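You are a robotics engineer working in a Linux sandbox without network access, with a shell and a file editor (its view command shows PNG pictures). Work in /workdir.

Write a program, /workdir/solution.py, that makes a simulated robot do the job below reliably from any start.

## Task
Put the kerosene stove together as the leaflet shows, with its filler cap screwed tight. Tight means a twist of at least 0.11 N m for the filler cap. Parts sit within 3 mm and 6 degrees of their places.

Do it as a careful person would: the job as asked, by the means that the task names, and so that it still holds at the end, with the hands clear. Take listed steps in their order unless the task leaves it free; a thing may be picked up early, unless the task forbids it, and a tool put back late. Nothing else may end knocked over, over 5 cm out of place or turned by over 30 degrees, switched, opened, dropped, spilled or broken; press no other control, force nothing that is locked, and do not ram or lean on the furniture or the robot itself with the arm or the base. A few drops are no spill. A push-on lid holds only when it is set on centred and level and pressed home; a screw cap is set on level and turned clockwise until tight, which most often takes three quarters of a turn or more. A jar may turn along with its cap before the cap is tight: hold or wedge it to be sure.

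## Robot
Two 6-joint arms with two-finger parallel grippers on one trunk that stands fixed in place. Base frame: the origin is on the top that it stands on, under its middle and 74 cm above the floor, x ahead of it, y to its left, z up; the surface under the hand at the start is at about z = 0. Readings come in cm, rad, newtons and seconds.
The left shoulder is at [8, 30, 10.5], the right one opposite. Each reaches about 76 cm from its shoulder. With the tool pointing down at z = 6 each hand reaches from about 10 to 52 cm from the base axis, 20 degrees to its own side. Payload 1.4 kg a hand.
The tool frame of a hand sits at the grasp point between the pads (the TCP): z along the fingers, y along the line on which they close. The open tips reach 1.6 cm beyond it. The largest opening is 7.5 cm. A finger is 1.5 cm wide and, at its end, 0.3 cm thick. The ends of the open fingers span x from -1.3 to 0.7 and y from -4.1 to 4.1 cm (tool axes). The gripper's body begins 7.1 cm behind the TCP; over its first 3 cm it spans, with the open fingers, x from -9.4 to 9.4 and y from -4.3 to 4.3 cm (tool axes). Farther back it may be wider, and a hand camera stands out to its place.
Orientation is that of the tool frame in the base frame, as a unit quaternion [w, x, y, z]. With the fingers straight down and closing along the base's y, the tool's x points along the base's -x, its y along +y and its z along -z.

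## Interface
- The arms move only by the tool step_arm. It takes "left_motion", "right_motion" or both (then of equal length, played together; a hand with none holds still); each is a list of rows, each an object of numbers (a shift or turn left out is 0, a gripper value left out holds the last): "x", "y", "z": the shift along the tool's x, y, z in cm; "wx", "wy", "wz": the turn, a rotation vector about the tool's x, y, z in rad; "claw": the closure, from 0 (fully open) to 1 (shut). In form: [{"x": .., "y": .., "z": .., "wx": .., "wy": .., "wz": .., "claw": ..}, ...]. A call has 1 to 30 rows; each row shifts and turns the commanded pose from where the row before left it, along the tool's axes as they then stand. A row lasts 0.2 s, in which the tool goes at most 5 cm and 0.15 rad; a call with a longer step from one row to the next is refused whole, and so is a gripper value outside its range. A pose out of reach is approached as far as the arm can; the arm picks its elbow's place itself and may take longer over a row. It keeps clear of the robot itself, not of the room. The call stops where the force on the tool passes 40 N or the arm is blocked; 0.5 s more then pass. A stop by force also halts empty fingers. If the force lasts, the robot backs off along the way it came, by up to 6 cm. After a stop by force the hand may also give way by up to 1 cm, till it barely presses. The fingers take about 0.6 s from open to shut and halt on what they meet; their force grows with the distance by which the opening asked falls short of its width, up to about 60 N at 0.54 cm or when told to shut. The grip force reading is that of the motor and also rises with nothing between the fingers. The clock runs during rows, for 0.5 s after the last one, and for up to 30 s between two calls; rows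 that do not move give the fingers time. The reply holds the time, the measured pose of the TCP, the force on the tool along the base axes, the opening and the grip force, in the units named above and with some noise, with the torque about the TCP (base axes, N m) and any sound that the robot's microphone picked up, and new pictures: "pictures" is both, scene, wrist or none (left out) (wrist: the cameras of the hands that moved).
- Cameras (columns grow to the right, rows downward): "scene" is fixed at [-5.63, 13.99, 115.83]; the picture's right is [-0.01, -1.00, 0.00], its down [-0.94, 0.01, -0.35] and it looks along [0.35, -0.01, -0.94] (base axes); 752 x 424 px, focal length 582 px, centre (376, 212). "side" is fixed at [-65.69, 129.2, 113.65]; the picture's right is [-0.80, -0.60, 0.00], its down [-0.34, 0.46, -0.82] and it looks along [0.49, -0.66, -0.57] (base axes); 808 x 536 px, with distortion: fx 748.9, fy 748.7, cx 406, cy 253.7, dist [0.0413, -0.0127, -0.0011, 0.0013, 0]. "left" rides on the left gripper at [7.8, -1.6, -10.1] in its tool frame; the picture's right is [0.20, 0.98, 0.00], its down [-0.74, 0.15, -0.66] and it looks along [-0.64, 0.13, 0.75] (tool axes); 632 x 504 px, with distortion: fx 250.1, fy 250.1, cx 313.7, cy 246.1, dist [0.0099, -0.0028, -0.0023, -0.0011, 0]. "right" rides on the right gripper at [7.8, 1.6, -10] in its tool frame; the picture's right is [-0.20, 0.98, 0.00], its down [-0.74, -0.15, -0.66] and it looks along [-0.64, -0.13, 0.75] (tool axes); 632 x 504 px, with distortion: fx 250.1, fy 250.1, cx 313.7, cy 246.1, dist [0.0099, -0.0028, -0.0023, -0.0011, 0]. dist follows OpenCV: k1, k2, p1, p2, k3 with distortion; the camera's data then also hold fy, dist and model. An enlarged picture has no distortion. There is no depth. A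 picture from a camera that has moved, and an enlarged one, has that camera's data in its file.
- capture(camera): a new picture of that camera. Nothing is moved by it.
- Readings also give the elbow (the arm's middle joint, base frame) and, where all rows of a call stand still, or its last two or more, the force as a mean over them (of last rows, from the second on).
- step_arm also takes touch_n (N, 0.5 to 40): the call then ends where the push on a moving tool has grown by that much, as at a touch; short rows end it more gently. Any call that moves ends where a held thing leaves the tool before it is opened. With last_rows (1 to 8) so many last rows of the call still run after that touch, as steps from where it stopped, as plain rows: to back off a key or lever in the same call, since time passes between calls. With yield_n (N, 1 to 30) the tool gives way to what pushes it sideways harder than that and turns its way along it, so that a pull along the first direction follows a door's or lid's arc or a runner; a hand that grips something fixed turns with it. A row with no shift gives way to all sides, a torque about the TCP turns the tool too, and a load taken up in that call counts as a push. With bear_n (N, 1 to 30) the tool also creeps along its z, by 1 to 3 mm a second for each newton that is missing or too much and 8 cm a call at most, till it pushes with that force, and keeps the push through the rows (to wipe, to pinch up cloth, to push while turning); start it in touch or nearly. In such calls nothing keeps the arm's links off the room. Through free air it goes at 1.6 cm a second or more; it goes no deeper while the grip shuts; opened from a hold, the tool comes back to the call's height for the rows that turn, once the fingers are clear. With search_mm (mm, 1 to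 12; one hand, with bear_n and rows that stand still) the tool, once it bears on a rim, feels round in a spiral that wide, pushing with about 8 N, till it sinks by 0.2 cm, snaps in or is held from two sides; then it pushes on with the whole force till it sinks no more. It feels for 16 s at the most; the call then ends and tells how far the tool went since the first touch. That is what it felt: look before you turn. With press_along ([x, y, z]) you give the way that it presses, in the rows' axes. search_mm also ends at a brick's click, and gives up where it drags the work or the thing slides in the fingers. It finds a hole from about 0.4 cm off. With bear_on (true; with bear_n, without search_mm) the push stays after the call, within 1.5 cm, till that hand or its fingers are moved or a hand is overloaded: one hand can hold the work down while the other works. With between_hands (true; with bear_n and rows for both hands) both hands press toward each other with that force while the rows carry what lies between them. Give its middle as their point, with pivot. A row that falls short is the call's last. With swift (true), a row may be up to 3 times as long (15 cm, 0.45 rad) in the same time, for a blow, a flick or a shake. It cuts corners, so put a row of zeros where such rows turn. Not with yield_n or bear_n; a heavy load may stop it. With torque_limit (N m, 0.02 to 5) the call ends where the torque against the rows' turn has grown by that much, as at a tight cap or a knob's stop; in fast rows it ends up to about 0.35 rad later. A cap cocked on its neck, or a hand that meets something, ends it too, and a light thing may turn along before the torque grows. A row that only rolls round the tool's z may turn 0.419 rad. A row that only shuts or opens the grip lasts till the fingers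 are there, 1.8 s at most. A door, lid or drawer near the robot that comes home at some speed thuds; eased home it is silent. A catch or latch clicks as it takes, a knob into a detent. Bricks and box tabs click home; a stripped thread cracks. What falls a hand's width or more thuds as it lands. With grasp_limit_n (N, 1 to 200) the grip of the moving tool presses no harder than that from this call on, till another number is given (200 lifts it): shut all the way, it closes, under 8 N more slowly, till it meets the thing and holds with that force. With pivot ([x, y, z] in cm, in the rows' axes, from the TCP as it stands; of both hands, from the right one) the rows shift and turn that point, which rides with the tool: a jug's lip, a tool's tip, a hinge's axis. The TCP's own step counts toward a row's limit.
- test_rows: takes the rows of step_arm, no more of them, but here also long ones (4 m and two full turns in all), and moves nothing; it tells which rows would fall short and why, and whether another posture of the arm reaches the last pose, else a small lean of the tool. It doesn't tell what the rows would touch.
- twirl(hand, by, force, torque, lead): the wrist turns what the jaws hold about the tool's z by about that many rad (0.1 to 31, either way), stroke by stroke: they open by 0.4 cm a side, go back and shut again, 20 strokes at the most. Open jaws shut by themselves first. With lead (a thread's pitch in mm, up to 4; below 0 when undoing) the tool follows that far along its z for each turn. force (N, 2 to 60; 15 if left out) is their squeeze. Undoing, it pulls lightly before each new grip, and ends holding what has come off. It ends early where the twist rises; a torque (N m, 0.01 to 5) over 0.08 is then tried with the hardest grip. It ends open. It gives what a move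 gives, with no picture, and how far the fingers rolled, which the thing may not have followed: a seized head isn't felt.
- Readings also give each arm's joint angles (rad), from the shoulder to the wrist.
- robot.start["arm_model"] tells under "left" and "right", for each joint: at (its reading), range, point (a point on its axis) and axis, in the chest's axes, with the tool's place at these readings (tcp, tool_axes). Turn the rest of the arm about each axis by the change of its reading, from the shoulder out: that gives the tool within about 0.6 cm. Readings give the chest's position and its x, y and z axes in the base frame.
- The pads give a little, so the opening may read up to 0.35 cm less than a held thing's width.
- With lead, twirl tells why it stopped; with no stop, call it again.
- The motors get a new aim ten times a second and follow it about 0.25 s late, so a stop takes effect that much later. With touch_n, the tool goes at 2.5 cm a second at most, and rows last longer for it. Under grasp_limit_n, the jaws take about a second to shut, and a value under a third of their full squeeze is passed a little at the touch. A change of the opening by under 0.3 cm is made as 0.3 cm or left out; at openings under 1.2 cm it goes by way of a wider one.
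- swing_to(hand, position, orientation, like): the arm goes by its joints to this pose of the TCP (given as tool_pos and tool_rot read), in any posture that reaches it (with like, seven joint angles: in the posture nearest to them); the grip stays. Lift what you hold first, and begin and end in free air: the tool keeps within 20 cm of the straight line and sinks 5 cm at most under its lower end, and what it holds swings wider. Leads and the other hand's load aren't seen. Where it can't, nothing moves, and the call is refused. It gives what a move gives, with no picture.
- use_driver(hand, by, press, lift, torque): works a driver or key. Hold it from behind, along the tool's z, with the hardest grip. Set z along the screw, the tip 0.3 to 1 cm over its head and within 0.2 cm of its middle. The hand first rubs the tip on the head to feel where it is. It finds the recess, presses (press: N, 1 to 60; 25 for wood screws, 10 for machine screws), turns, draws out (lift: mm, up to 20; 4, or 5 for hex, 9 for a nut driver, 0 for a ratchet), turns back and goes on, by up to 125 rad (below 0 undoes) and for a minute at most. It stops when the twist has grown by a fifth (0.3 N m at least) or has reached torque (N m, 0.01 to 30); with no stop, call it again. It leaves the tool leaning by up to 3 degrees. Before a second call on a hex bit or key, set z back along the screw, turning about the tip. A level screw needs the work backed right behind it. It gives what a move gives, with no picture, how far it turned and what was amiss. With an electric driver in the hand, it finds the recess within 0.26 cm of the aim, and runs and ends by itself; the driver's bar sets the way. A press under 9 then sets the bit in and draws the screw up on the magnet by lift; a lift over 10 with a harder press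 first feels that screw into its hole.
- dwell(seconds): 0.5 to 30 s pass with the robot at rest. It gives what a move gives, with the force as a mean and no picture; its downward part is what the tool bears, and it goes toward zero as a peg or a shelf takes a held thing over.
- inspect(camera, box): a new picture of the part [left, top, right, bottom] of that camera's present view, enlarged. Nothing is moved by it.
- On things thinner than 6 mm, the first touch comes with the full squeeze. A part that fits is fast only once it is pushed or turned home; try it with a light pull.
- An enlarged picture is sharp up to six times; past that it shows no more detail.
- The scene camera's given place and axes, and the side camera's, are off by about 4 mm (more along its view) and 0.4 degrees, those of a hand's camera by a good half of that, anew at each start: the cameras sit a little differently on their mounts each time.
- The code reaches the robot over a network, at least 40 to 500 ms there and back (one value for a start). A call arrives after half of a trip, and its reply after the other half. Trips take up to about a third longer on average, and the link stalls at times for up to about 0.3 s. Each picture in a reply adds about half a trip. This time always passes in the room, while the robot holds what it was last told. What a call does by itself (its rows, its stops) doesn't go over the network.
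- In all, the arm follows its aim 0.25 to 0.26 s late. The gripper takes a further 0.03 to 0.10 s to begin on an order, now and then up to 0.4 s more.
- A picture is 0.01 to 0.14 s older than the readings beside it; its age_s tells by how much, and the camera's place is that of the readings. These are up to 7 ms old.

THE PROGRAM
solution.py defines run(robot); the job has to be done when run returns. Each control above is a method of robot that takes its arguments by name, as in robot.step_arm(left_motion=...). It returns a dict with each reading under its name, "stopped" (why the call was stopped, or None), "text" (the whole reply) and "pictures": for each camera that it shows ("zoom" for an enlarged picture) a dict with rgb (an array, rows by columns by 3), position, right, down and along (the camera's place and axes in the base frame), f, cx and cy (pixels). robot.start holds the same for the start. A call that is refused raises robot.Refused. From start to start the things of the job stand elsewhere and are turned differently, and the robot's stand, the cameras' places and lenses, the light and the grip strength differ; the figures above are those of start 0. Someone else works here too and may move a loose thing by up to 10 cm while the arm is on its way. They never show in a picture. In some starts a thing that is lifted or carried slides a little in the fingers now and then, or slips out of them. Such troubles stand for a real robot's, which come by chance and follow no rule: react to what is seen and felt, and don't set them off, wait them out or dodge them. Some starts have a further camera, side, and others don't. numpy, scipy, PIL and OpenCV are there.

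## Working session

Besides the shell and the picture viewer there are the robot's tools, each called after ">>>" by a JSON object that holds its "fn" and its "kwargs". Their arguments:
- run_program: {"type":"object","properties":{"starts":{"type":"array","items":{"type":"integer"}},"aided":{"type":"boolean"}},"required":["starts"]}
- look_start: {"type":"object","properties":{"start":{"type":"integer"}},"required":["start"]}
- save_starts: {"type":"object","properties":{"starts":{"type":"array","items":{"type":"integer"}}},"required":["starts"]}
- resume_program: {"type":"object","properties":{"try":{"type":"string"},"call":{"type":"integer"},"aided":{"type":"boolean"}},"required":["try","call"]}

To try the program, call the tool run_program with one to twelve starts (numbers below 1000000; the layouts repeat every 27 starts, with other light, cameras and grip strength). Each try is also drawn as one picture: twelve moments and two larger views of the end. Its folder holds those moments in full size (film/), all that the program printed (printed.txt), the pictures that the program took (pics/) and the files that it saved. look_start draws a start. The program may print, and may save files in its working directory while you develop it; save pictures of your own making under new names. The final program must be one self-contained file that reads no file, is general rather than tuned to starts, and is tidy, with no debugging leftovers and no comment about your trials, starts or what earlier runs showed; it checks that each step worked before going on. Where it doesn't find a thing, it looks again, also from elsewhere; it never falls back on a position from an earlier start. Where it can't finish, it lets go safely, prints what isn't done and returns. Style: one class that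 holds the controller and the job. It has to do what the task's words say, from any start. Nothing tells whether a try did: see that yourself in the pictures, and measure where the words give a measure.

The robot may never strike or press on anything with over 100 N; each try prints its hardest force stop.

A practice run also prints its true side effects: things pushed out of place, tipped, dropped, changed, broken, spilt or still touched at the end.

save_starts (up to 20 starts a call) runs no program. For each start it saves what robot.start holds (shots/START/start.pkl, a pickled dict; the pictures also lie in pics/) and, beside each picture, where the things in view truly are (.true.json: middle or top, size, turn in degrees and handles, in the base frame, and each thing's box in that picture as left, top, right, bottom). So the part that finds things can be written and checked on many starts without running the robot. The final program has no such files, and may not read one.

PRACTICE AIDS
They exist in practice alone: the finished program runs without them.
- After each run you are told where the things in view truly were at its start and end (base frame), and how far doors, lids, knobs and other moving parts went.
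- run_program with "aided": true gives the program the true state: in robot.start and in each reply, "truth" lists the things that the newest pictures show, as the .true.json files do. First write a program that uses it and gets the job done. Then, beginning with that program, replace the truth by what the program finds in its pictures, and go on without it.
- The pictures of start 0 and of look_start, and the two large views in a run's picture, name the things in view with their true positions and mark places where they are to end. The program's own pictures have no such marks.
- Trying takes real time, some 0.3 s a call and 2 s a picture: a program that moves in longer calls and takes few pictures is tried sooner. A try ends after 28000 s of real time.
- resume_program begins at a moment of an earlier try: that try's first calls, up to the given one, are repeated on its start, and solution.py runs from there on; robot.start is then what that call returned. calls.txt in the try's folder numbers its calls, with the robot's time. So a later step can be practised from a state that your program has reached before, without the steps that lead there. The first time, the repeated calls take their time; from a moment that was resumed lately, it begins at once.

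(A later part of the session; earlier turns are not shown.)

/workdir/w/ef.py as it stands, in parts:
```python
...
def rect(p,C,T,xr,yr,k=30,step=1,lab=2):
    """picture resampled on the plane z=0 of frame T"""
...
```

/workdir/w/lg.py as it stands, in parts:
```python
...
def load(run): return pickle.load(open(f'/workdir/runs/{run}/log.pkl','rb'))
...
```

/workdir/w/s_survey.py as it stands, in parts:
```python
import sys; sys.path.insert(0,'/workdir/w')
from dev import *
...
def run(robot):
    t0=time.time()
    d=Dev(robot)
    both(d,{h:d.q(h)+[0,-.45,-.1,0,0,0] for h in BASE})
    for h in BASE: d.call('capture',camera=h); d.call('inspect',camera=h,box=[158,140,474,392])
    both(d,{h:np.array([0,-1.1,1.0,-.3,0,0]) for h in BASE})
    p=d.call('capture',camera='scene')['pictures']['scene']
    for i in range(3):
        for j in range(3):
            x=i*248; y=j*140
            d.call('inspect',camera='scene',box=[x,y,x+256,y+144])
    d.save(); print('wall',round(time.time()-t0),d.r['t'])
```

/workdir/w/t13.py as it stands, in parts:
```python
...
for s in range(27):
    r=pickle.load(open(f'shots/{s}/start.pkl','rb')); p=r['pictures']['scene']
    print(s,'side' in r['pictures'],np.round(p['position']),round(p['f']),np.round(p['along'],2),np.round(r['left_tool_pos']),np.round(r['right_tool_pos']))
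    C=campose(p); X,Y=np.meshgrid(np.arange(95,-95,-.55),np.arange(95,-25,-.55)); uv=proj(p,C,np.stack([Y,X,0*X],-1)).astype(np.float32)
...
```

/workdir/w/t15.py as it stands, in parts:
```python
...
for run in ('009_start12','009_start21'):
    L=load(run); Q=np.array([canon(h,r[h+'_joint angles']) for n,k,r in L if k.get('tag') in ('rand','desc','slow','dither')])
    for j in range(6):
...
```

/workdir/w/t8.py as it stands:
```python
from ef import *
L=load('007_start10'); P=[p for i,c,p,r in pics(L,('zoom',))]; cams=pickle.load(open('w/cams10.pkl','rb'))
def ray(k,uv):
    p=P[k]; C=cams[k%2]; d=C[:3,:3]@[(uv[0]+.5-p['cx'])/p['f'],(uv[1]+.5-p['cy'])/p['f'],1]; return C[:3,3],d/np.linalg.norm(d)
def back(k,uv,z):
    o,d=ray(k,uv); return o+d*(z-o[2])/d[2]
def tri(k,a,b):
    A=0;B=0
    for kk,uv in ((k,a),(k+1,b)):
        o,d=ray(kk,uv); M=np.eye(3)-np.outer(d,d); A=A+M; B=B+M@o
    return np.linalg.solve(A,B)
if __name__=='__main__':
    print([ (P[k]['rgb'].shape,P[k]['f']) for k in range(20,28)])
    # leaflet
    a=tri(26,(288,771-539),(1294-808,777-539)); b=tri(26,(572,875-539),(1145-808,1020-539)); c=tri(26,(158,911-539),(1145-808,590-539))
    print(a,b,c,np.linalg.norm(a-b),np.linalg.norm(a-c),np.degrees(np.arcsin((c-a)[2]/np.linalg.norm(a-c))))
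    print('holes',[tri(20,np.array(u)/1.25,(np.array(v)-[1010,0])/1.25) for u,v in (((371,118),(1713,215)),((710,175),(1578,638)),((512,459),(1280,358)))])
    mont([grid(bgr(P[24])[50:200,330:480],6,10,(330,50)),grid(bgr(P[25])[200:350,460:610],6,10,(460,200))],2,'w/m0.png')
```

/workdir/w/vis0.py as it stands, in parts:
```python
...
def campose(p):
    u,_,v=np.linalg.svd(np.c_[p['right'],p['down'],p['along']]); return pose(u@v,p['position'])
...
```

```bash
mkdir -p /workdir/w/src; cd /workdir/w/src; cat > a_base.py <<'E'
"""Puts the kerosene stove together with two arms.

Every thing on the table is a known shape.  Its outline is matched to the edges in the
pictures, and one Kalman filter holds the poses of all things together with the errors
of the arms and cameras.  Lengths are in cm, angles in rad, poses are 4x4 matrices.
"""
from itertools import product
from types import SimpleNamespace as Record

import cv2
import numpy as np
from scipy.spatial.transform import Rotation

cv2.setNumThreads(1)


# ---------------------------------------------------------------- poses

def turn(axis, angle):
    """Turn about x, y or z (0, 1, 2); an array of angles gives an array of poses."""
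    angle = np.asarray(angle, float)
    out = np.zeros(angle.shape + (4, 4))
    a, b = (axis + 1) % 3, (axis + 2) % 3
    out[..., axis, axis] = out[..., 3, 3] = 1
    out[..., a, a] = out[..., b, b] = np.cos(angle)
    out[..., b, a] = np.sin(angle)
    out[..., a, b] = -np.sin(angle)
    return out


def shift(x=0.0, y=0.0, z=0.0):
    out = np.eye(4)
    out[:3, 3] = x, y, z
    return out


def planar(x, y, yaw=0.0, z=0.0):
    return shift(x, y, z) @ turn(2, yaw)


def inverse(pose):
    return np.linalg.inv(pose)


def to_pose(step):
    """Pose of a step given as rotation vector and shift."""
    out = shift(*step[3:])
    out[:3, :3] = Rotation.from_rotvec(step[:3]).as_matrix()
    return out


def to_step(pose):
    return np.concatenate([Rotation.from_matrix(pose[..., :3, :3]).as_rotvec(), pose[..., :3, 3]], -1)


def apply(pose, points):
    return np.asarray(points, float) @ np.swapaxes(pose[..., :3, :3], -1, -2) + (
        pose[..., None, :3, 3] if pose.ndim > 2 else pose[:3, 3])


def adjoint(pose):
    """Carries a small step from the pose's own axes into those it is given in."""
    out = np.zeros((6, 6))
    out[:3, :3] = out[3:, 3:] = pose[:3, :3]
    out[3:, :3] = np.cross(pose[:3, 3], pose[:3, :3].T).T
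    return out


def lean(pose):
    """Angle between a pose's z axis and the vertical."""
    return np.arccos(np.clip(pose[..., 2, 2], -1, 1))


def polar(radius, angle):
    return radius * np.cos(angle), radius * np.sin(angle)


def length(vectors):
    return np.linalg.norm(vectors, axis=-1)


# ---------------------------------------------------------------- the arms

SHOULDER = {"left": (6.0, 30.0, 10.5), "right": (6.0, -30.0, 10.5)}
SHOULDER_OFFSET, UPPER_ARM, FOREARM, ELBOW_BEND, WRIST = 2.0, 26.4, 25.224, 0.2402, 7.4
TOOL = (4.4, 0.0, 16.63)
JOINT_AXES = (2, 1, 1, 1, 0, 2)
JOINT_LOW = np.array([-2.58, -1.536, 0.4, -1.536, -1.45, -2.059])
JOINT_HIGH = np.array([2.58, 2.059, 3.0, 1.536, 1.45, 2.059])
JOINT_LAG = np.array([0.0045, 0.010, 0.009, 0.008, 0.005, 0.006])
JOINT_PLAY = 0.003
ENCODER_STEP = np.radians(0.1)
PARKED = np.array([0.0, -1.1, 1.0, -0.3, 0.0, 0.0])
FULL_OPENING = 7.5


def links(side, joints):
    """Frames of the six links and of the tool, for one posture or an array of them."""
    q = np.moveaxis(np.asarray(joints, float), -1, 0)
    base = shift(*SHOULDER[side]) @ turn(2, q[0])
    upper = base @ shift(SHOULDER_OFFSET) @ turn(1, q[1])
    fore = upper @ shift(z=UPPER_ARM) @ turn(1, q[2] - ELBOW_BEND)
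    pitch = fore @ shift(z=FOREARM) @ turn(1, q[3] + ELBOW_BEND)
    yaw = pitch @ shift(z=WRIST) @ turn(0, q[4])
    roll = yaw @ turn(2, q[5])
    return base, upper, fore, pitch, yaw, roll, roll @ shift(*TOOL)


def tool_pose(side, joints):
    return links(side, joints)[-1]


def joint_screws(side, joints):
    """The small step of the hand, in base axes, that each joint makes."""
    return np.stack([adjoint(frame)[:, axis] for frame, axis in zip(links(side, joints), JOINT_AXES)], 1)


def solve_joints(side, pose):
    """Joint angles for tool poses; not a number where a pose is too far away."""
    axes = pose[..., :3, :3]
    wrist = pose[..., :3, 3] - axes @ TOOL - SHOULDER[side]
    pan = np.arctan2(wrist[..., 1], wrist[..., 0])
    local = turn(2, -pan) @ pose
    pitch = np.arctan2(local[..., 0, 2], local[..., 2, 2])
    pitch = (pitch + 1.5) % (2 * np.pi) - 1.5
    yaw = -np.arcsin(np.clip(local[..., 1, 2], -1, 1))
    rest = turn(0, -yaw) @ turn(1, -pitch) @ local
    out = length(wrist[..., :2]) - SHOULDER_OFFSET - WRIST * np.sin(pitch)
    up = wrist[..., 2] - WRIST * np.cos(pitch)
    cosine = (out ** 2 + up ** 2 - UPPER_ARM ** 2 - FOREARM ** 2) / (2 * UPPER_ARM * FOREARM)
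    bend = np.arccos(np.where(abs(cosine) < 1, cosine, np.nan))
    upper = np.arctan2(out, up) - np.arctan2(FOREARM * np.sin(bend), UPPER_ARM + FOREARM * np.cos(bend))
    elbow = bend + ELBOW_BEND
    return np.stack([pan, upper, elbow, pitch - upper - elbow, yaw,
                     np.arctan2(rest[..., 1, 0], rest[..., 0, 0])], -1)


def joint_room(joints):
    """Distance of postures from the nearest joint stop."""
    return np.nan_to_num(np.minimum(joints - JOINT_LOW, JOINT_HIGH - joints).min(-1), nan=-1.0)


def gravity_load(side, joints):
    """Rough share of the arm's weight on shoulder, elbow and wrist."""
    _, upper, fore, pitch, _, _, tool = links(side, joints)
    ahead = [*polar(1, joints[0]), 0]
    shoulder, elbow, wrist = (frame[:3, 3] @ ahead for frame in (upper, fore, pitch))
    hand = apply(tool, (-3, 0, -13)) @ ahead
    return np.array([hand + 0.8 * wrist + 1.5 * elbow - 3.3 * shoulder,
                     hand + 0.6 * wrist - 1.6 * elbow, hand - wrist]) / 30


def read_joints(reply, side):
    angles = reply[side + "_joint angles"]
    sign = -1 if side == "left" else 1
    return np.array([sign * angles[0], angles[1], angles[3], angles[4],
                     sign * (angles[5] - np.pi / 2), sign * angles[6]])


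# ---------------------------------------------------------------- shapes

def make_shape(rings=(), lines=(), rods=(), solids=(), boxes=(), spacing=0.25):
    """A thing in its own axes.

    Edges: rings (x, y, r, z), lines (start, end), sides of rods (x, y, r, z0, z1).
    Matter: solids (x, y, inner r, outer r, z0, z1), boxes (pose, half sizes).
    """
    points, tangents = [np.zeros((0, 3))], [np.zeros((0, 3))]
    for x, y, radius, z in rings:
        angles = np.linspace(0, 2 * np.pi, int(np.clip(2 * np.pi * radius / spacing, 16, 72)), endpoint=False)
        points.append(np.c_[(*polar(radius, angles), 0 * angles)] + (x, y, z))
        tangents.append(np.c_[(*polar(1, angles + np.pi / 2), 0 * angles)])
    for start, end in lines:
        on_line, along = sample_line(start, end, spacing)
        points.append(on_line)
        tangents.append(along)
    solids = np.array(solids, float).reshape(-1, 6)
    hull = [np.vstack([np.c_[(*polar(outer, np.arange(12) * np.pi / 6), np.full(12, z))] + (x, y, 0)
                       for z in (z0, z1)]) for x, y, _, outer, z0, z1 in solids]
    hull += [apply(pose, np.array(list(product((-1, 1), repeat=3))) * half) for pose, half in boxes]
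    hull = np.vstack(hull or points)
    return Record(points=np.vstack(points), tangents=np.vstack(tangents), rods=rods, solids=solids, boxes=boxes,
                  spacing=spacing, hull=hull, radius=length(hull[:, :2]).max(), height=hull[:, 2].max())


def sample_line(start, end, spacing):
    span = np.subtract(end, start, dtype=float)
    count = int(np.clip(length(span) / spacing, 2, 30))
    return start + (np.arange(count)[:, None] + 0.5) / count * span, np.tile(span / length(span), (count, 1))


def frame_lines(half_x, half_y, z, pose=np.eye(4)):
    corners = apply(pose, [(half_x * a, half_y * b, z) for a, b in ((-1, -1), (1, -1), (1, 1), (-1, 1))])
    return list(zip(corners, np.roll(corners, 1, 0)))


def block_lines(half_x, half_y, height):
    posts = [((half_x * a, half_y * b, 0), (half_x * a, half_y * b, height)) for a, b in product((-1, 1), repeat=2)]
    return frame_lines(half_x, half_y, 0) + frame_lines(half_x, half_y, height) + posts


def block(half_x, half_y, z0, z1, pose=np.eye(4)):
    return pose @ shift(z=(z0 + z1) / 2), np.array([half_x, half_y, (z1 - z0) / 2])


def sleeve_shape(inner, outer, height):
    return make_shape(rings=[(0, 0, r, z) for r in (inner, outer) for z in (0, height)],
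                      rods=[(0, 0, outer, 0, height)], solids=[(0, 0, inner, outer, 0, height)])


def rack_shape(half_x, half_y, height):
    return make_shape(lines=block_lines(half_x, half_y, height), boxes=[block(half_x, half_y, 0, height)], spacing=0.5)


def finger_shape(opening):
    """The outline of the two fingers as the hand's camera sees it."""
    lines = []
    for side in (-1, 1):
        corners = [(x, side * (opening / 2 + y), z) for x, y, z in FINGER_OUTLINE]
        lines += list(zip(corners, corners[1:]))
    return make_shape(lines=lines)


FINGER_OUTLINE = ((-4.4, 0, -3.6), (-2.0, 0, 0.0), (-0.6, 0, 1.5), (0.7, 0, 1.6), (0.7, 0.27, 1.55),
                  (0.75, 0.72, -1.2), (0.75, 2.1, -4.4))
FINGER_TIP = 1.6

BURNER_TOP, NECK_TOP, SOCKET_TOP = 8.7, 10.4, 9.14
FILLER = (0.0, -10.13)
WICK_HOLES = [polar(4.26, np.radians(22.5 + 45 * k)) for k in range(8)]
SOCKETS = [polar(9.93, np.radians(90 + 120 * k)) for k in range(3)]
SLOTS = [turn(2, np.radians(30 + 120 * k)) @ shift(9.33) for k in range(3)]
WICK_RACK_HOLES = [(3.6 * (i - 1.5), 4.4 * (j - 0.5)) for j in range(2) for i in range(4)]
LEG_RACK_HOLES = [(4.0 * (i - 1), 0.0) for i in range(3)]
RACK_FLOOR = 0.82
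LEAFLET_BOARD = shift(z=0.5) @ turn(1, -np.radians(60)) @ shift(14.8)

SHAPES = {
    "tank": make_shape(
        rings=[(0, 0, 12, 6.07), (0, 0, 8.04, 6.07), (0, 0, 8.04, 8.7), (0, 0, 7.05, 9.41), (0, 0, 7.33, 8.7),
               (0, 0, 5.22, 9.38), (0, 0, 5.49, 8.7), (0, 0, 2.18, 9.64), (0, 0, 2.42, 8.7),
               (*FILLER, 0.78, NECK_TOP), (*FILLER, 1.38, 9.33)]
        + [(*at, 0.65, 8.62) for at in WICK_HOLES]
        + [(*at, r, z) for at in SOCKETS for r, z in ((1.13, SOCKET_TOP), (0.72, 9.05))],
        rods=[(*at, 1.13, 6.07, SOCKET_TOP) for at in SOCKETS + [FILLER]],
        solids=[(0, 0, 0, 12, 0, 6.07), (0, 0, 0, 8.04, 6, 8.6), (0, 0, 7.0, 7.1, 8.5, 9.41),
                (0, 0, 5.17, 5.27, 8.5, 9.38), (0, 0, 0, 2.18, 8.5, 9.64), (*FILLER, 0, 1.0, 6, NECK_TOP),
                (*FILLER, 0, 1.38, 9.1, 9.33)] + [(*at, 0, 1.13, 6, 9.02) for at in SOCKETS]),
    "plate": make_shape(
        rings=[(0, 0, 12.5, 2.1), (0, 0, 12.2, 2.1), (0, 0, 12.5, 0), (0, 0, 6.55, 0.5), (0, 0, 6.55, 0)]
        + [(*at, 0.5, 0.5) for at in SOCKETS],
        lines=[line for slot in SLOTS for half in ((2.26, 0.68), (2.56, 0.97)) for line in frame_lines(*half, 1.26, slot)],
        solids=[(0, 0, 12.2, 12.5, 0, 2.1), (0, 0, 6.55, 12.5, 0, 0.5)],
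        boxes=[block(2.56, 0.97, 0.4, 1.26, slot) for slot in SLOTS], spacing=0.35),
    "drum": sleeve_shape(7.52, 7.8, 7.8),
    "wide sleeve": sleeve_shape(5.63, 5.92, 9.8),
    "narrow sleeve": sleeve_shape(2.53, 2.82, 11.4),
    "spreader": make_shape(rings=[(0, 0, 3.58, 1.3), (0, 0, 0.79, 1.47), (0, 0, 0.7, 2.97)],
                           rods=[(0, 0, 0.79, 1.47, 2.8)],
                           solids=[(0, 0, 0, 3.58, 1.0, 1.3), (0, 0, 0, 0.79, 0, 2.9), (0, 0, 0, 2.3, 0, 1.0)]),
    "cap": make_shape(rings=[(0, 0, 1.52, 1.46), (0, 0, 1.57, 0)], rods=[(0, 0, 1.57, 0, 1.3)],
                      solids=[(0, 0, 0, 1.57, 0, 1.4)], spacing=0.2),
    "wick tube": make_shape(rings=[(0, 0, 0.6, 0), (0, 0, 0.59, 5.55), (0, 0, 0.47, 6.22)],
                            rods=[(0, 0, 0.6, 0, 5.55), (0, 0, 0.5, 5.6, 6.2)],
                            solids=[(0, 0, 0, 0.6, 0, 5.55), (0, 0, 0, 0.5, 5.4, 6.2)], spacing=0.15),
    "leg": make_shape(rings=[(0, 0, 0.7, 0), (0, 0, 0.7, 13.45), (0, 0, 0.4, 13.45)],
                      rods=[(0, 0, 0.7, 0, 13.45), (0, 0, 0.4, 13.45, 14.3)],
                      solids=[(0, 0, 0, 0.7, 0, 13.45), (0, 0, 0, 0.38, 13.3, 14.7)], spacing=0.2),
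    "support": make_shape(lines=block_lines(2.15, 0.56, 3.3) + frame_lines(1.97, 0.36, 3.6),
                          boxes=[block(2.15, 0.56, 0, 3.3), block(1.97, 0.36, 3.2, 3.6)], spacing=0.2),
    "wick rack": rack_shape(7.4, 4.0, 2.4),
    "leg rack": rack_shape(6.2, 2.7, 3.4),
    "leaflet": make_shape(lines=frame_lines(14.8, 20.7, 0, LEAFLET_BOARD),
                          boxes=[block(14.8, 20.7, -0.4, 0, LEAFLET_BOARD)], spacing=0.8),
}


def outline(shape, eye):
    """Points and directions of a shape's edges for an eye given in the shape's axes."""
    points, tangents = [shape.points], [shape.tangents]
    for x, y, radius, z0, z1 in shape.rods:
        toward = eye[:2] - (x, y)
        for side in (-1, 1) if length(toward) > radius else ():
            dx, dy = polar(radius, np.arctan2(toward[1], toward[0]) + side * np.arccos(radius / length(toward)))
            on_line, along = sample_line((x + dx, y + dy, z0), (x + dx, y + dy, z1), shape.spacing)
            points.append(on_line)
            tangents.append(along)
    return np.vstack(points), np.vstack(tangents)


def hidden_by(shape, points, eye, skin=0.03):
    """Which points the shape's matter hides from the eye (all in the shape's axes)."""
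    rays = eye - points
    hidden = np.zeros(len(points), bool)
    if len(shape.solids):
        x, y, inner, outer, z0, z1 = shape.solids.T
        rise = np.where(abs(rays[:, 2:]) < 1e-6, 1e-6, rays[:, 2:])
        ends = (z0 + skin - points[:, 2:]) / rise, (z1 - skin - points[:, 2:]) / rise
        near, far = np.maximum(np.minimum(*ends), 0), np.minimum(np.maximum(*ends), 1)
        dx, dy = points[:, :1] - x, points[:, 1:2] - y
        a = rays[:, :1] ** 2 + rays[:, 1:2] ** 2 + 1e-9
        b = dx * rays[:, :1] + dy * rays[:, 1:2]
        least, first, last = (a * u * u + 2 * b * u + dx * dx + dy * dy for u in (np.clip(-b / a, near, far), near, far))
        hidden |= ((near < far) & (least < (outer - skin) ** 2) & (np.maximum(first, last) > (inner + skin) ** 2)).any(1)
    for pose, half in shape.boxes:
        start, ray = apply(inverse(pose), points), rays @ pose[:3, :3]
        ray = np.where(abs(ray) < 1e-6, 1e-6, ray)
        ends = (skin - half - start) / ray, (half - skin - start) / ray
        hidden |= np.maximum(np.minimum(*ends).max(1), 0) < np.minimum(np.maximum(*ends).min(1), 1)
    return hidden


def distance_to(shape, points):
    """Signed distance from points in the shape's axes to its matter."""
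    def outside(beyond):
        return length(np.maximum(beyond, 0)) + np.minimum(beyond.max(-1), 0)

    least = np.full(len(points), np.inf)
    for x, y, inner, outer, z0, z1 in shape.solids:
        radius = np.hypot(points[:, 0] - x, points[:, 1] - y)
        across = np.maximum(radius - outer, inner - radius) if inner else radius - outer
        least = np.minimum(least, outside(np.c_[across, np.maximum(z0 - points[:, 2], points[:, 2] - z1)]))
    for pose, half in shape.boxes:
        least = np.minimum(least, outside(abs(apply(inverse(pose), points)) - half))
    return least


# ---------------------------------------------------------------- pictures

def camera_pose(picture):
    u, _, v = np.linalg.svd(np.c_[picture["right"], picture["down"], picture["along"]])
    pose = shift(*picture["position"])
    pose[:3, :3] = u @ v
    return pose


def make_view(picture, camera):
    return Record(rgb=picture["rgb"], camera=camera, dist=picture.get("dist"), blocked=None,
                  focal=np.array([picture["f"], picture.get("fy", picture["f"])], float),
                  centre=np.array([picture["cx"], picture["cy"]], float) - 0.5)


def project(view, points):
    """Pixels of points given in the camera's axes."""
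    flat = points[..., :2] / np.maximum(points[..., 2:], 1e-3)
    if view.dist is not None:
        k1, k2, p1, p2 = view.dist[:4]
        x, y = flat[..., 0], flat[..., 1]
        square = np.minimum(x * x + y * y, 4)
        gain = 1 + k1 * square + k2 * square ** 2
        flat = np.stack([x * gain + 2 * p1 * x * y + p2 * (square + 2 * x * x),
                         y * gain + p1 * (square + 2 * y * y) + 2 * p2 * x * y], -1)
    return view.centre + view.focal * flat


def pick_pixels(image, pixels):
    """Image values at an array of rows of pixels."""
    return cv2.remap(image, pixels.astype(np.float32), None, cv2.INTER_LINEAR)


def gradients(rgb):
    """Colour gradients along columns and rows, relative to the brightness nearby."""
    image = cv2.GaussianBlur(rgb.astype(np.float32), (0, 0), 0.9)
    level = cv2.blur(image.mean(-1), (31, 31))[..., None] + 25
    return cv2.Sobel(image, -1, 1, 0, scale=1 / 8) / level, cv2.Sobel(image, -1, 0, 1, scale=1 / 8) / level


def edge_field(gx, gy, faint=0.03):
    """Direction of the edges as a doubled angle, of length one at a clear edge."""
    strength = (gx * gx + gy * gy).mean(-1) + faint ** 2
    return np.dstack([(gx * gx - gy * gy).mean(-1) / strength, 2 * (gx * gy).mean(-1) / strength])


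def doubled(normals):
    return np.c_[normals[:, 0] ** 2 - normals[:, 1] ** 2, 2 * normals[:, 0] * normals[:, 1]]


def edge_geometry(view, pose, points, tangents):
    """Pixels and normals of edge points, and how the pixels move with a small step of the pose."""
    pixels = project(view, apply(pose, points))
    moves = np.stack([project(view, apply(pose, points + 1e-3 * axis)) - pixels for axis in np.eye(3)], -1) * 1e3
    along = np.einsum("nij,nj->ni", moves, tangents)
    normals = np.c_[-along[:, 1], along[:, 0]] / (length(along)[:, None] + 1e-9)
    return pixels, normals, np.concatenate([np.cross(points[:, None], moves), moves], -1)


def nearest_edges(grads, pixels, normals, reach):
    """Offset along each normal to the best edge within reach, and that edge's weight."""
    offsets = np.arange(-np.ceil(2 * reach) - 1, np.ceil(2 * reach) + 2) / 2
    line = pixels[:, None] + offsets[:, None] * normals[:, None]
    aside = np.c_[normals[:, 1], -normals[:, 0]][:, None]
    gx, gy = (sum(pick_pixels(grad, line + k * aside) for k in (-1.2, 0, 1.2)) / 3 for grad in grads)
    across = np.sqrt(((gx * normals[:, None, :1] + gy * normals[:, None, 1:]) ** 2).mean(-1))
    whole = np.sqrt((gx * gx + gy * gy).mean(-1))
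    middle = across[:, 1:-1]
    peak = (middle >= across[:, :-2]) & (middle > across[:, 2:]) & (middle > 0.012) & (middle > 0.85 * whole[:, 1:-1])
    merit = peak * np.sqrt(middle) * np.exp(-(offsets[1:-1] / reach) ** 2)
    best, rows = merit.argmax(1) + 1, np.arange(len(pixels))
    before, at, after = (across[rows, best + k] for k in (-1, 0, 1))
    found = merit.max(1) > 0
    offset = offsets[best] + 0.25 * (before - after) / np.minimum(before - 2 * at + after, -1e-9)
    return np.where(found, offset, 0), found * np.minimum(at / 0.04, 1)


def search_step(field, pixels, normals, moves, spread):
    """The step of a pose, drawn from its covariance, that lays its outline best on the edges."""
    every = slice(None, None, len(pixels) // 250 + 1)
    pixels, wanted, moves = pixels[every], doubled(normals[every]).astype(np.float32), moves[every]
    root = np.linalg.cholesky(spread)
    scale = np.sqrt(((moves @ root) ** 2).sum((1, 2)).mean())
    random = np.random.default_rng(0)
    draws = random.normal(size=(int(np.clip(30 * scale ** 2, 300, 5000)), 6)) * 1.4
    for blur in [b for b in (5.0, 3.0) if scale > 2 * b] + [2.0, 1.3, 0.8, 0.8]:
        spots = pixels[:, None] + (moves @ root @ draws.T).transpose(0, 2, 1)
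        merit = (pick_pixels(cv2.GaussianBlur(field, (0, 0), blur), spots) * wanted[:, None]).sum(-1).mean(0)
        best = draws[np.argsort(0.002 * (draws ** 2).sum(1) - merit)[:16]]
        draws = np.vstack([best, np.repeat(best, 40, 0) + random.normal(size=(640, 6)) * min(0.6, blur / scale)])
    return root @ best[0]


def match_outline(view, pose, spread, points, tangents):
    """Fits edge points to a view, starting from a pose in camera axes with the given covariance.

    Returns the step to the best pose, the information gained and the share of points on an edge.
    """
    pixels, normals, moves = edge_geometry(view, pose, points, tangents)
    doubt = np.sqrt(np.einsum("nij,jk,nik->n", moves, spread, moves).mean())
    margin = 3.5 * doubt + 25
    low = np.maximum(pixels.min(0) - margin, 0).astype(int)
    high = (pixels.max(0) + margin).astype(int)
    grads = gradients(view.rgb[low[1]:high[1], low[0]:high[0]])
    step = search_step(edge_field(*grads), pixels - low, normals, moves, spread) if doubt > 1 else np.zeros(6)
    prior = np.linalg.inv(spread)
    for reach in (3.5, 2.5, 2.0, 1.5, 1.5):
        pixels, normals, moves = edge_geometry(view, pose @ to_pose(step), points, tangents)
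        offset, strength = nearest_edges(grads, pixels - low, normals, reach)
        slopes = np.einsum("ni,nij->nj", normals, moves)
        change = np.zeros(6)
        for _ in range(4):
            weight = strength / (1 + ((offset - slopes @ change) / (0.35 * reach)) ** 2)
            information = slopes.T @ (slopes * weight[:, None])
            change = np.linalg.solve(information + prior, slopes.T @ (weight * offset) - prior @ step)
        step = step + change
    share = np.mean(np.sqrt(strength) * (abs(offset - slopes @ change) < 0.9))
    return Record(step=step, information=information, share=share, surprise=step @ prior @ step, count=len(points))


def finger_mask(view, tool, opening):
    """The pixels that the gripper covers; the tool's pose is given in camera axes."""
    bodies = [[(x, y, z) for x in (-9.7, 1.3) for y in (-10, 10) for z in (-5.7, -7.5)]]
    for side, levels in product((-1, 1), (((1.7, -0.8, 0.35), (-1.2, -3.2, 0.8)), ((-1.2, -3.2, 0.8), (-6, -7.5, 2.9)))):
        bodies.append([(x, side * (opening / 2 + y), z) for z, back, thick in levels for x in (back, 0.85)
                       for y in (0, thick)])
    mask = np.zeros(view.rgb.shape[:2], np.uint8)
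    for body in bodies:
        cv2.fillConvexPoly(mask, cv2.convexHull(project(view, apply(tool, body)).round().astype(np.int32)), 1)
    return cv2.dilate(mask, np.ones((5, 5), np.uint8)) > 0


def in_picture(view, pixels, border=4):
    size = np.array(view.rgb.shape[1::-1])
    inside = ((pixels > border) & (pixels < size - 1 - border)).all(-1)
    if view.blocked is not None:
        spot = np.clip(pixels.round(), 0, size - 1).astype(int)
        inside &= ~view.blocked[spot[..., 1], spot[..., 0]]
    return inside

E
cd /workdir; cat > w/t18.py <<'E'
import sys,pickle,time; sys.path[:0]=['/workdir/w/src','/workdir/w']
import a_base as S
from a_base import *
np.set_printoptions(precision=3,suppress=True,linewidth=200)
V=[]
for s in (0,2,6,10,12,19,20,21,23):
    L=pickle.load(open(f'runs/008_start{s}/log.pkl','rb'))
    for h,i in (('left',3),('right',5)):
        p=L[i][2]['pictures']['zoom']; V.append([make_view(p,h),inverse(camera_pose(p))@tool_pose(h,read_joints(L[1][2],h)),h])
for s in range(40):
    r=pickle.load(open(f'shots/{s}/start.pkl','rb'))
    if s not in (0,2,6,10,12,19,20,21,23):
        for h in SHOULDER:
            p=r['pictures'][h]; V.append([make_view(p,h),inverse(camera_pose(p))@tool_pose(h,read_joints(r,h)),h])
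O=np.array(S.FINGER_OUTLINE,float); free=[(0,0),(1,0),(1,2),(2,0),(2,2),(3,0),(4,1),(4,0),(5,1),(5,2),(6,1),(5,0),(6,0),(4,2)]
def model(O):
    P=[];D=[]
    for sd in (-1,1):
        c=O*[1,sd,1]+[0,sd*3.75,0]
        for a,b,n in zip(c,c[1:],(16,8,4,2,11,14)):
            t=(np.arange(n)[:,None]+.5)/n; P.append(a+t*(b-a)); D.append(np.tile((b-a)/length(b-a),(n,1)))
    return np.vstack(P),np.vstack(D)
sd=np.diag([.005]*3+[.25]*3)**2
for it in range(6):
    P,D=model(O); H=np.eye(len(free))*10; b=np.zeros(len(free)); sh=[]; st=[]
    dP=[]
    for i,j in free:
        O2=O.copy(); O2[i,j]+=1e-3; dP.append((model(O2)[0]-P)*1e3)
    for v,T,h in V:
        A=adjoint(inverse(T)); Sg=A@sd@A.T
        m=match_outline(v,T,Sg,P,D); sh.append(m.share); st.append(np.linalg.solve(A,m.step))
        px,n,mv=edge_geometry(v,T@to_pose(m.step),P,D); d,w=nearest_edges(gradients(v.rgb),px,n,3 if it<3 else 2)
        w=w/(1+(d/(1.5 if it<3 else .8))**2); Jc=np.einsum('ni,nij->nj',n,mv); Jm=np.stack([(Jc[:,3:]*x).sum(1) for x in dP],1)
        Aa=Jc.T@(Jc*w[:,None])+np.linalg.inv(Sg); B=Jc.T@(Jm*w[:,None]); a=Jc.T@(w*d)-np.linalg.inv(Sg)@m.step
        if m.share>.3 or it<2: H+=Jm.T@(Jm*w[:,None])-B.T@np.linalg.solve(Aa,B); b+=Jm.T@(w*d)-B.T@np.linalg.solve(Aa,a)
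    x=np.linalg.solve(H,b)
    for (i,j),v in zip(free,x): O[i,j]+=v
    st=np.array(st); print(it,np.percentile(sh,[0,10,50]),np.mean(sh[:18]),st.mean(0),st.std(0))
print(np.round(O,2).tolist())
E
time python3 w/t18.py
```

```text
0 [0.687 0.726 0.827] 0.735390125504352 [-0.    -0.    -0.    -0.006  0.135 -0.167] [0.002 0.001 0.002 0.123 0.131 0.282]
1 [0.779 0.844 0.903] 0.8836691452326818 [-0.002 -0.    -0.    -0.008  0.018 -0.059] [0.002 0.002 0.006 0.138 0.127 0.287]
2 [0.816 0.86  0.936] 0.9059322756225501 [-0.001 -0.    -0.    -0.008  0.031 -0.066] [0.002 0.003 0.007 0.144 0.125 0.287]
3 [0.798 0.869 0.936] 0.9130078499894336 [-0.001 -0.    -0.    -0.008  0.033 -0.067] [0.002 0.003 0.007 0.147 0.125 0.287]
4 [0.801 0.868 0.936] 0.9106804446236478 [-0.001 -0.    -0.    -0.008  0.033 -0.063] [0.002 0.003 0.006 0.143 0.126 0.288]
5 [0.803 0.854 0.927] 0.9006369580048992 [-0.001 -0.    -0.    -0.008  0.034 -0.063] [0.002 0.003 0.006 0.142 0.126 0.288]
[[-4.19, 0.0, -3.6], [-1.65, 0.0, 0.19], [-0.44, 0.0, 1.57], [0.58, 0.0, 1.6], [0.72, 0.23, 1.49], [0.86, 0.64, -1.39], [1.01, 1.73, -4.4]]
real	0m28.640s
user	0m25.968s
sys	0m0.876s
```

```bash
cd /workdir/w/src; python3 - <<'E'
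s=open('a_base.py').read()
a=s.index('FINGER_OUTLINE = '); b=s.index('FINGER_TIP =')
s=s[:a]+'''FINGER_OUTLINE = ((-4.19, 0, -3.6), (-1.65, 0, 0.19), (-0.44, 0, 1.57), (0.58, 0, 1.6), (0.72, 0.23, 1.49),
                  (0.86, 0.64, -1.39), (1.01, 1.73, -4.4))
'''+s[b:]
open('a_base.py','w').write(s)
E
cd /workdir; cat > w/t19.py <<'E'
from t8 import *
import pickle
# pole: rectify on the plane y=0 from two starts' side cameras
ims=[]
for s in (0,10,2):
    r=pickle.load(open(f'shots/{s}/start.pkl','rb')); p=r['pictures']['side']; print(p['position'])
    T=pose(np.array([[1,0,0],[0,0,-1],[0,1,0.]]),[0,0,0]); ims.append(rect(p,campose(p),T,(-35,25),(-5,110),5,step=5,lab=10))
cv2.imwrite('w/m0.png',np.hstack(ims))
E
python3 w/t19.py
```

```text
[-65.69 129.2  113.65]
[ -0.03  39.06 102.22]
[-29.22 120.29 107.33]
```

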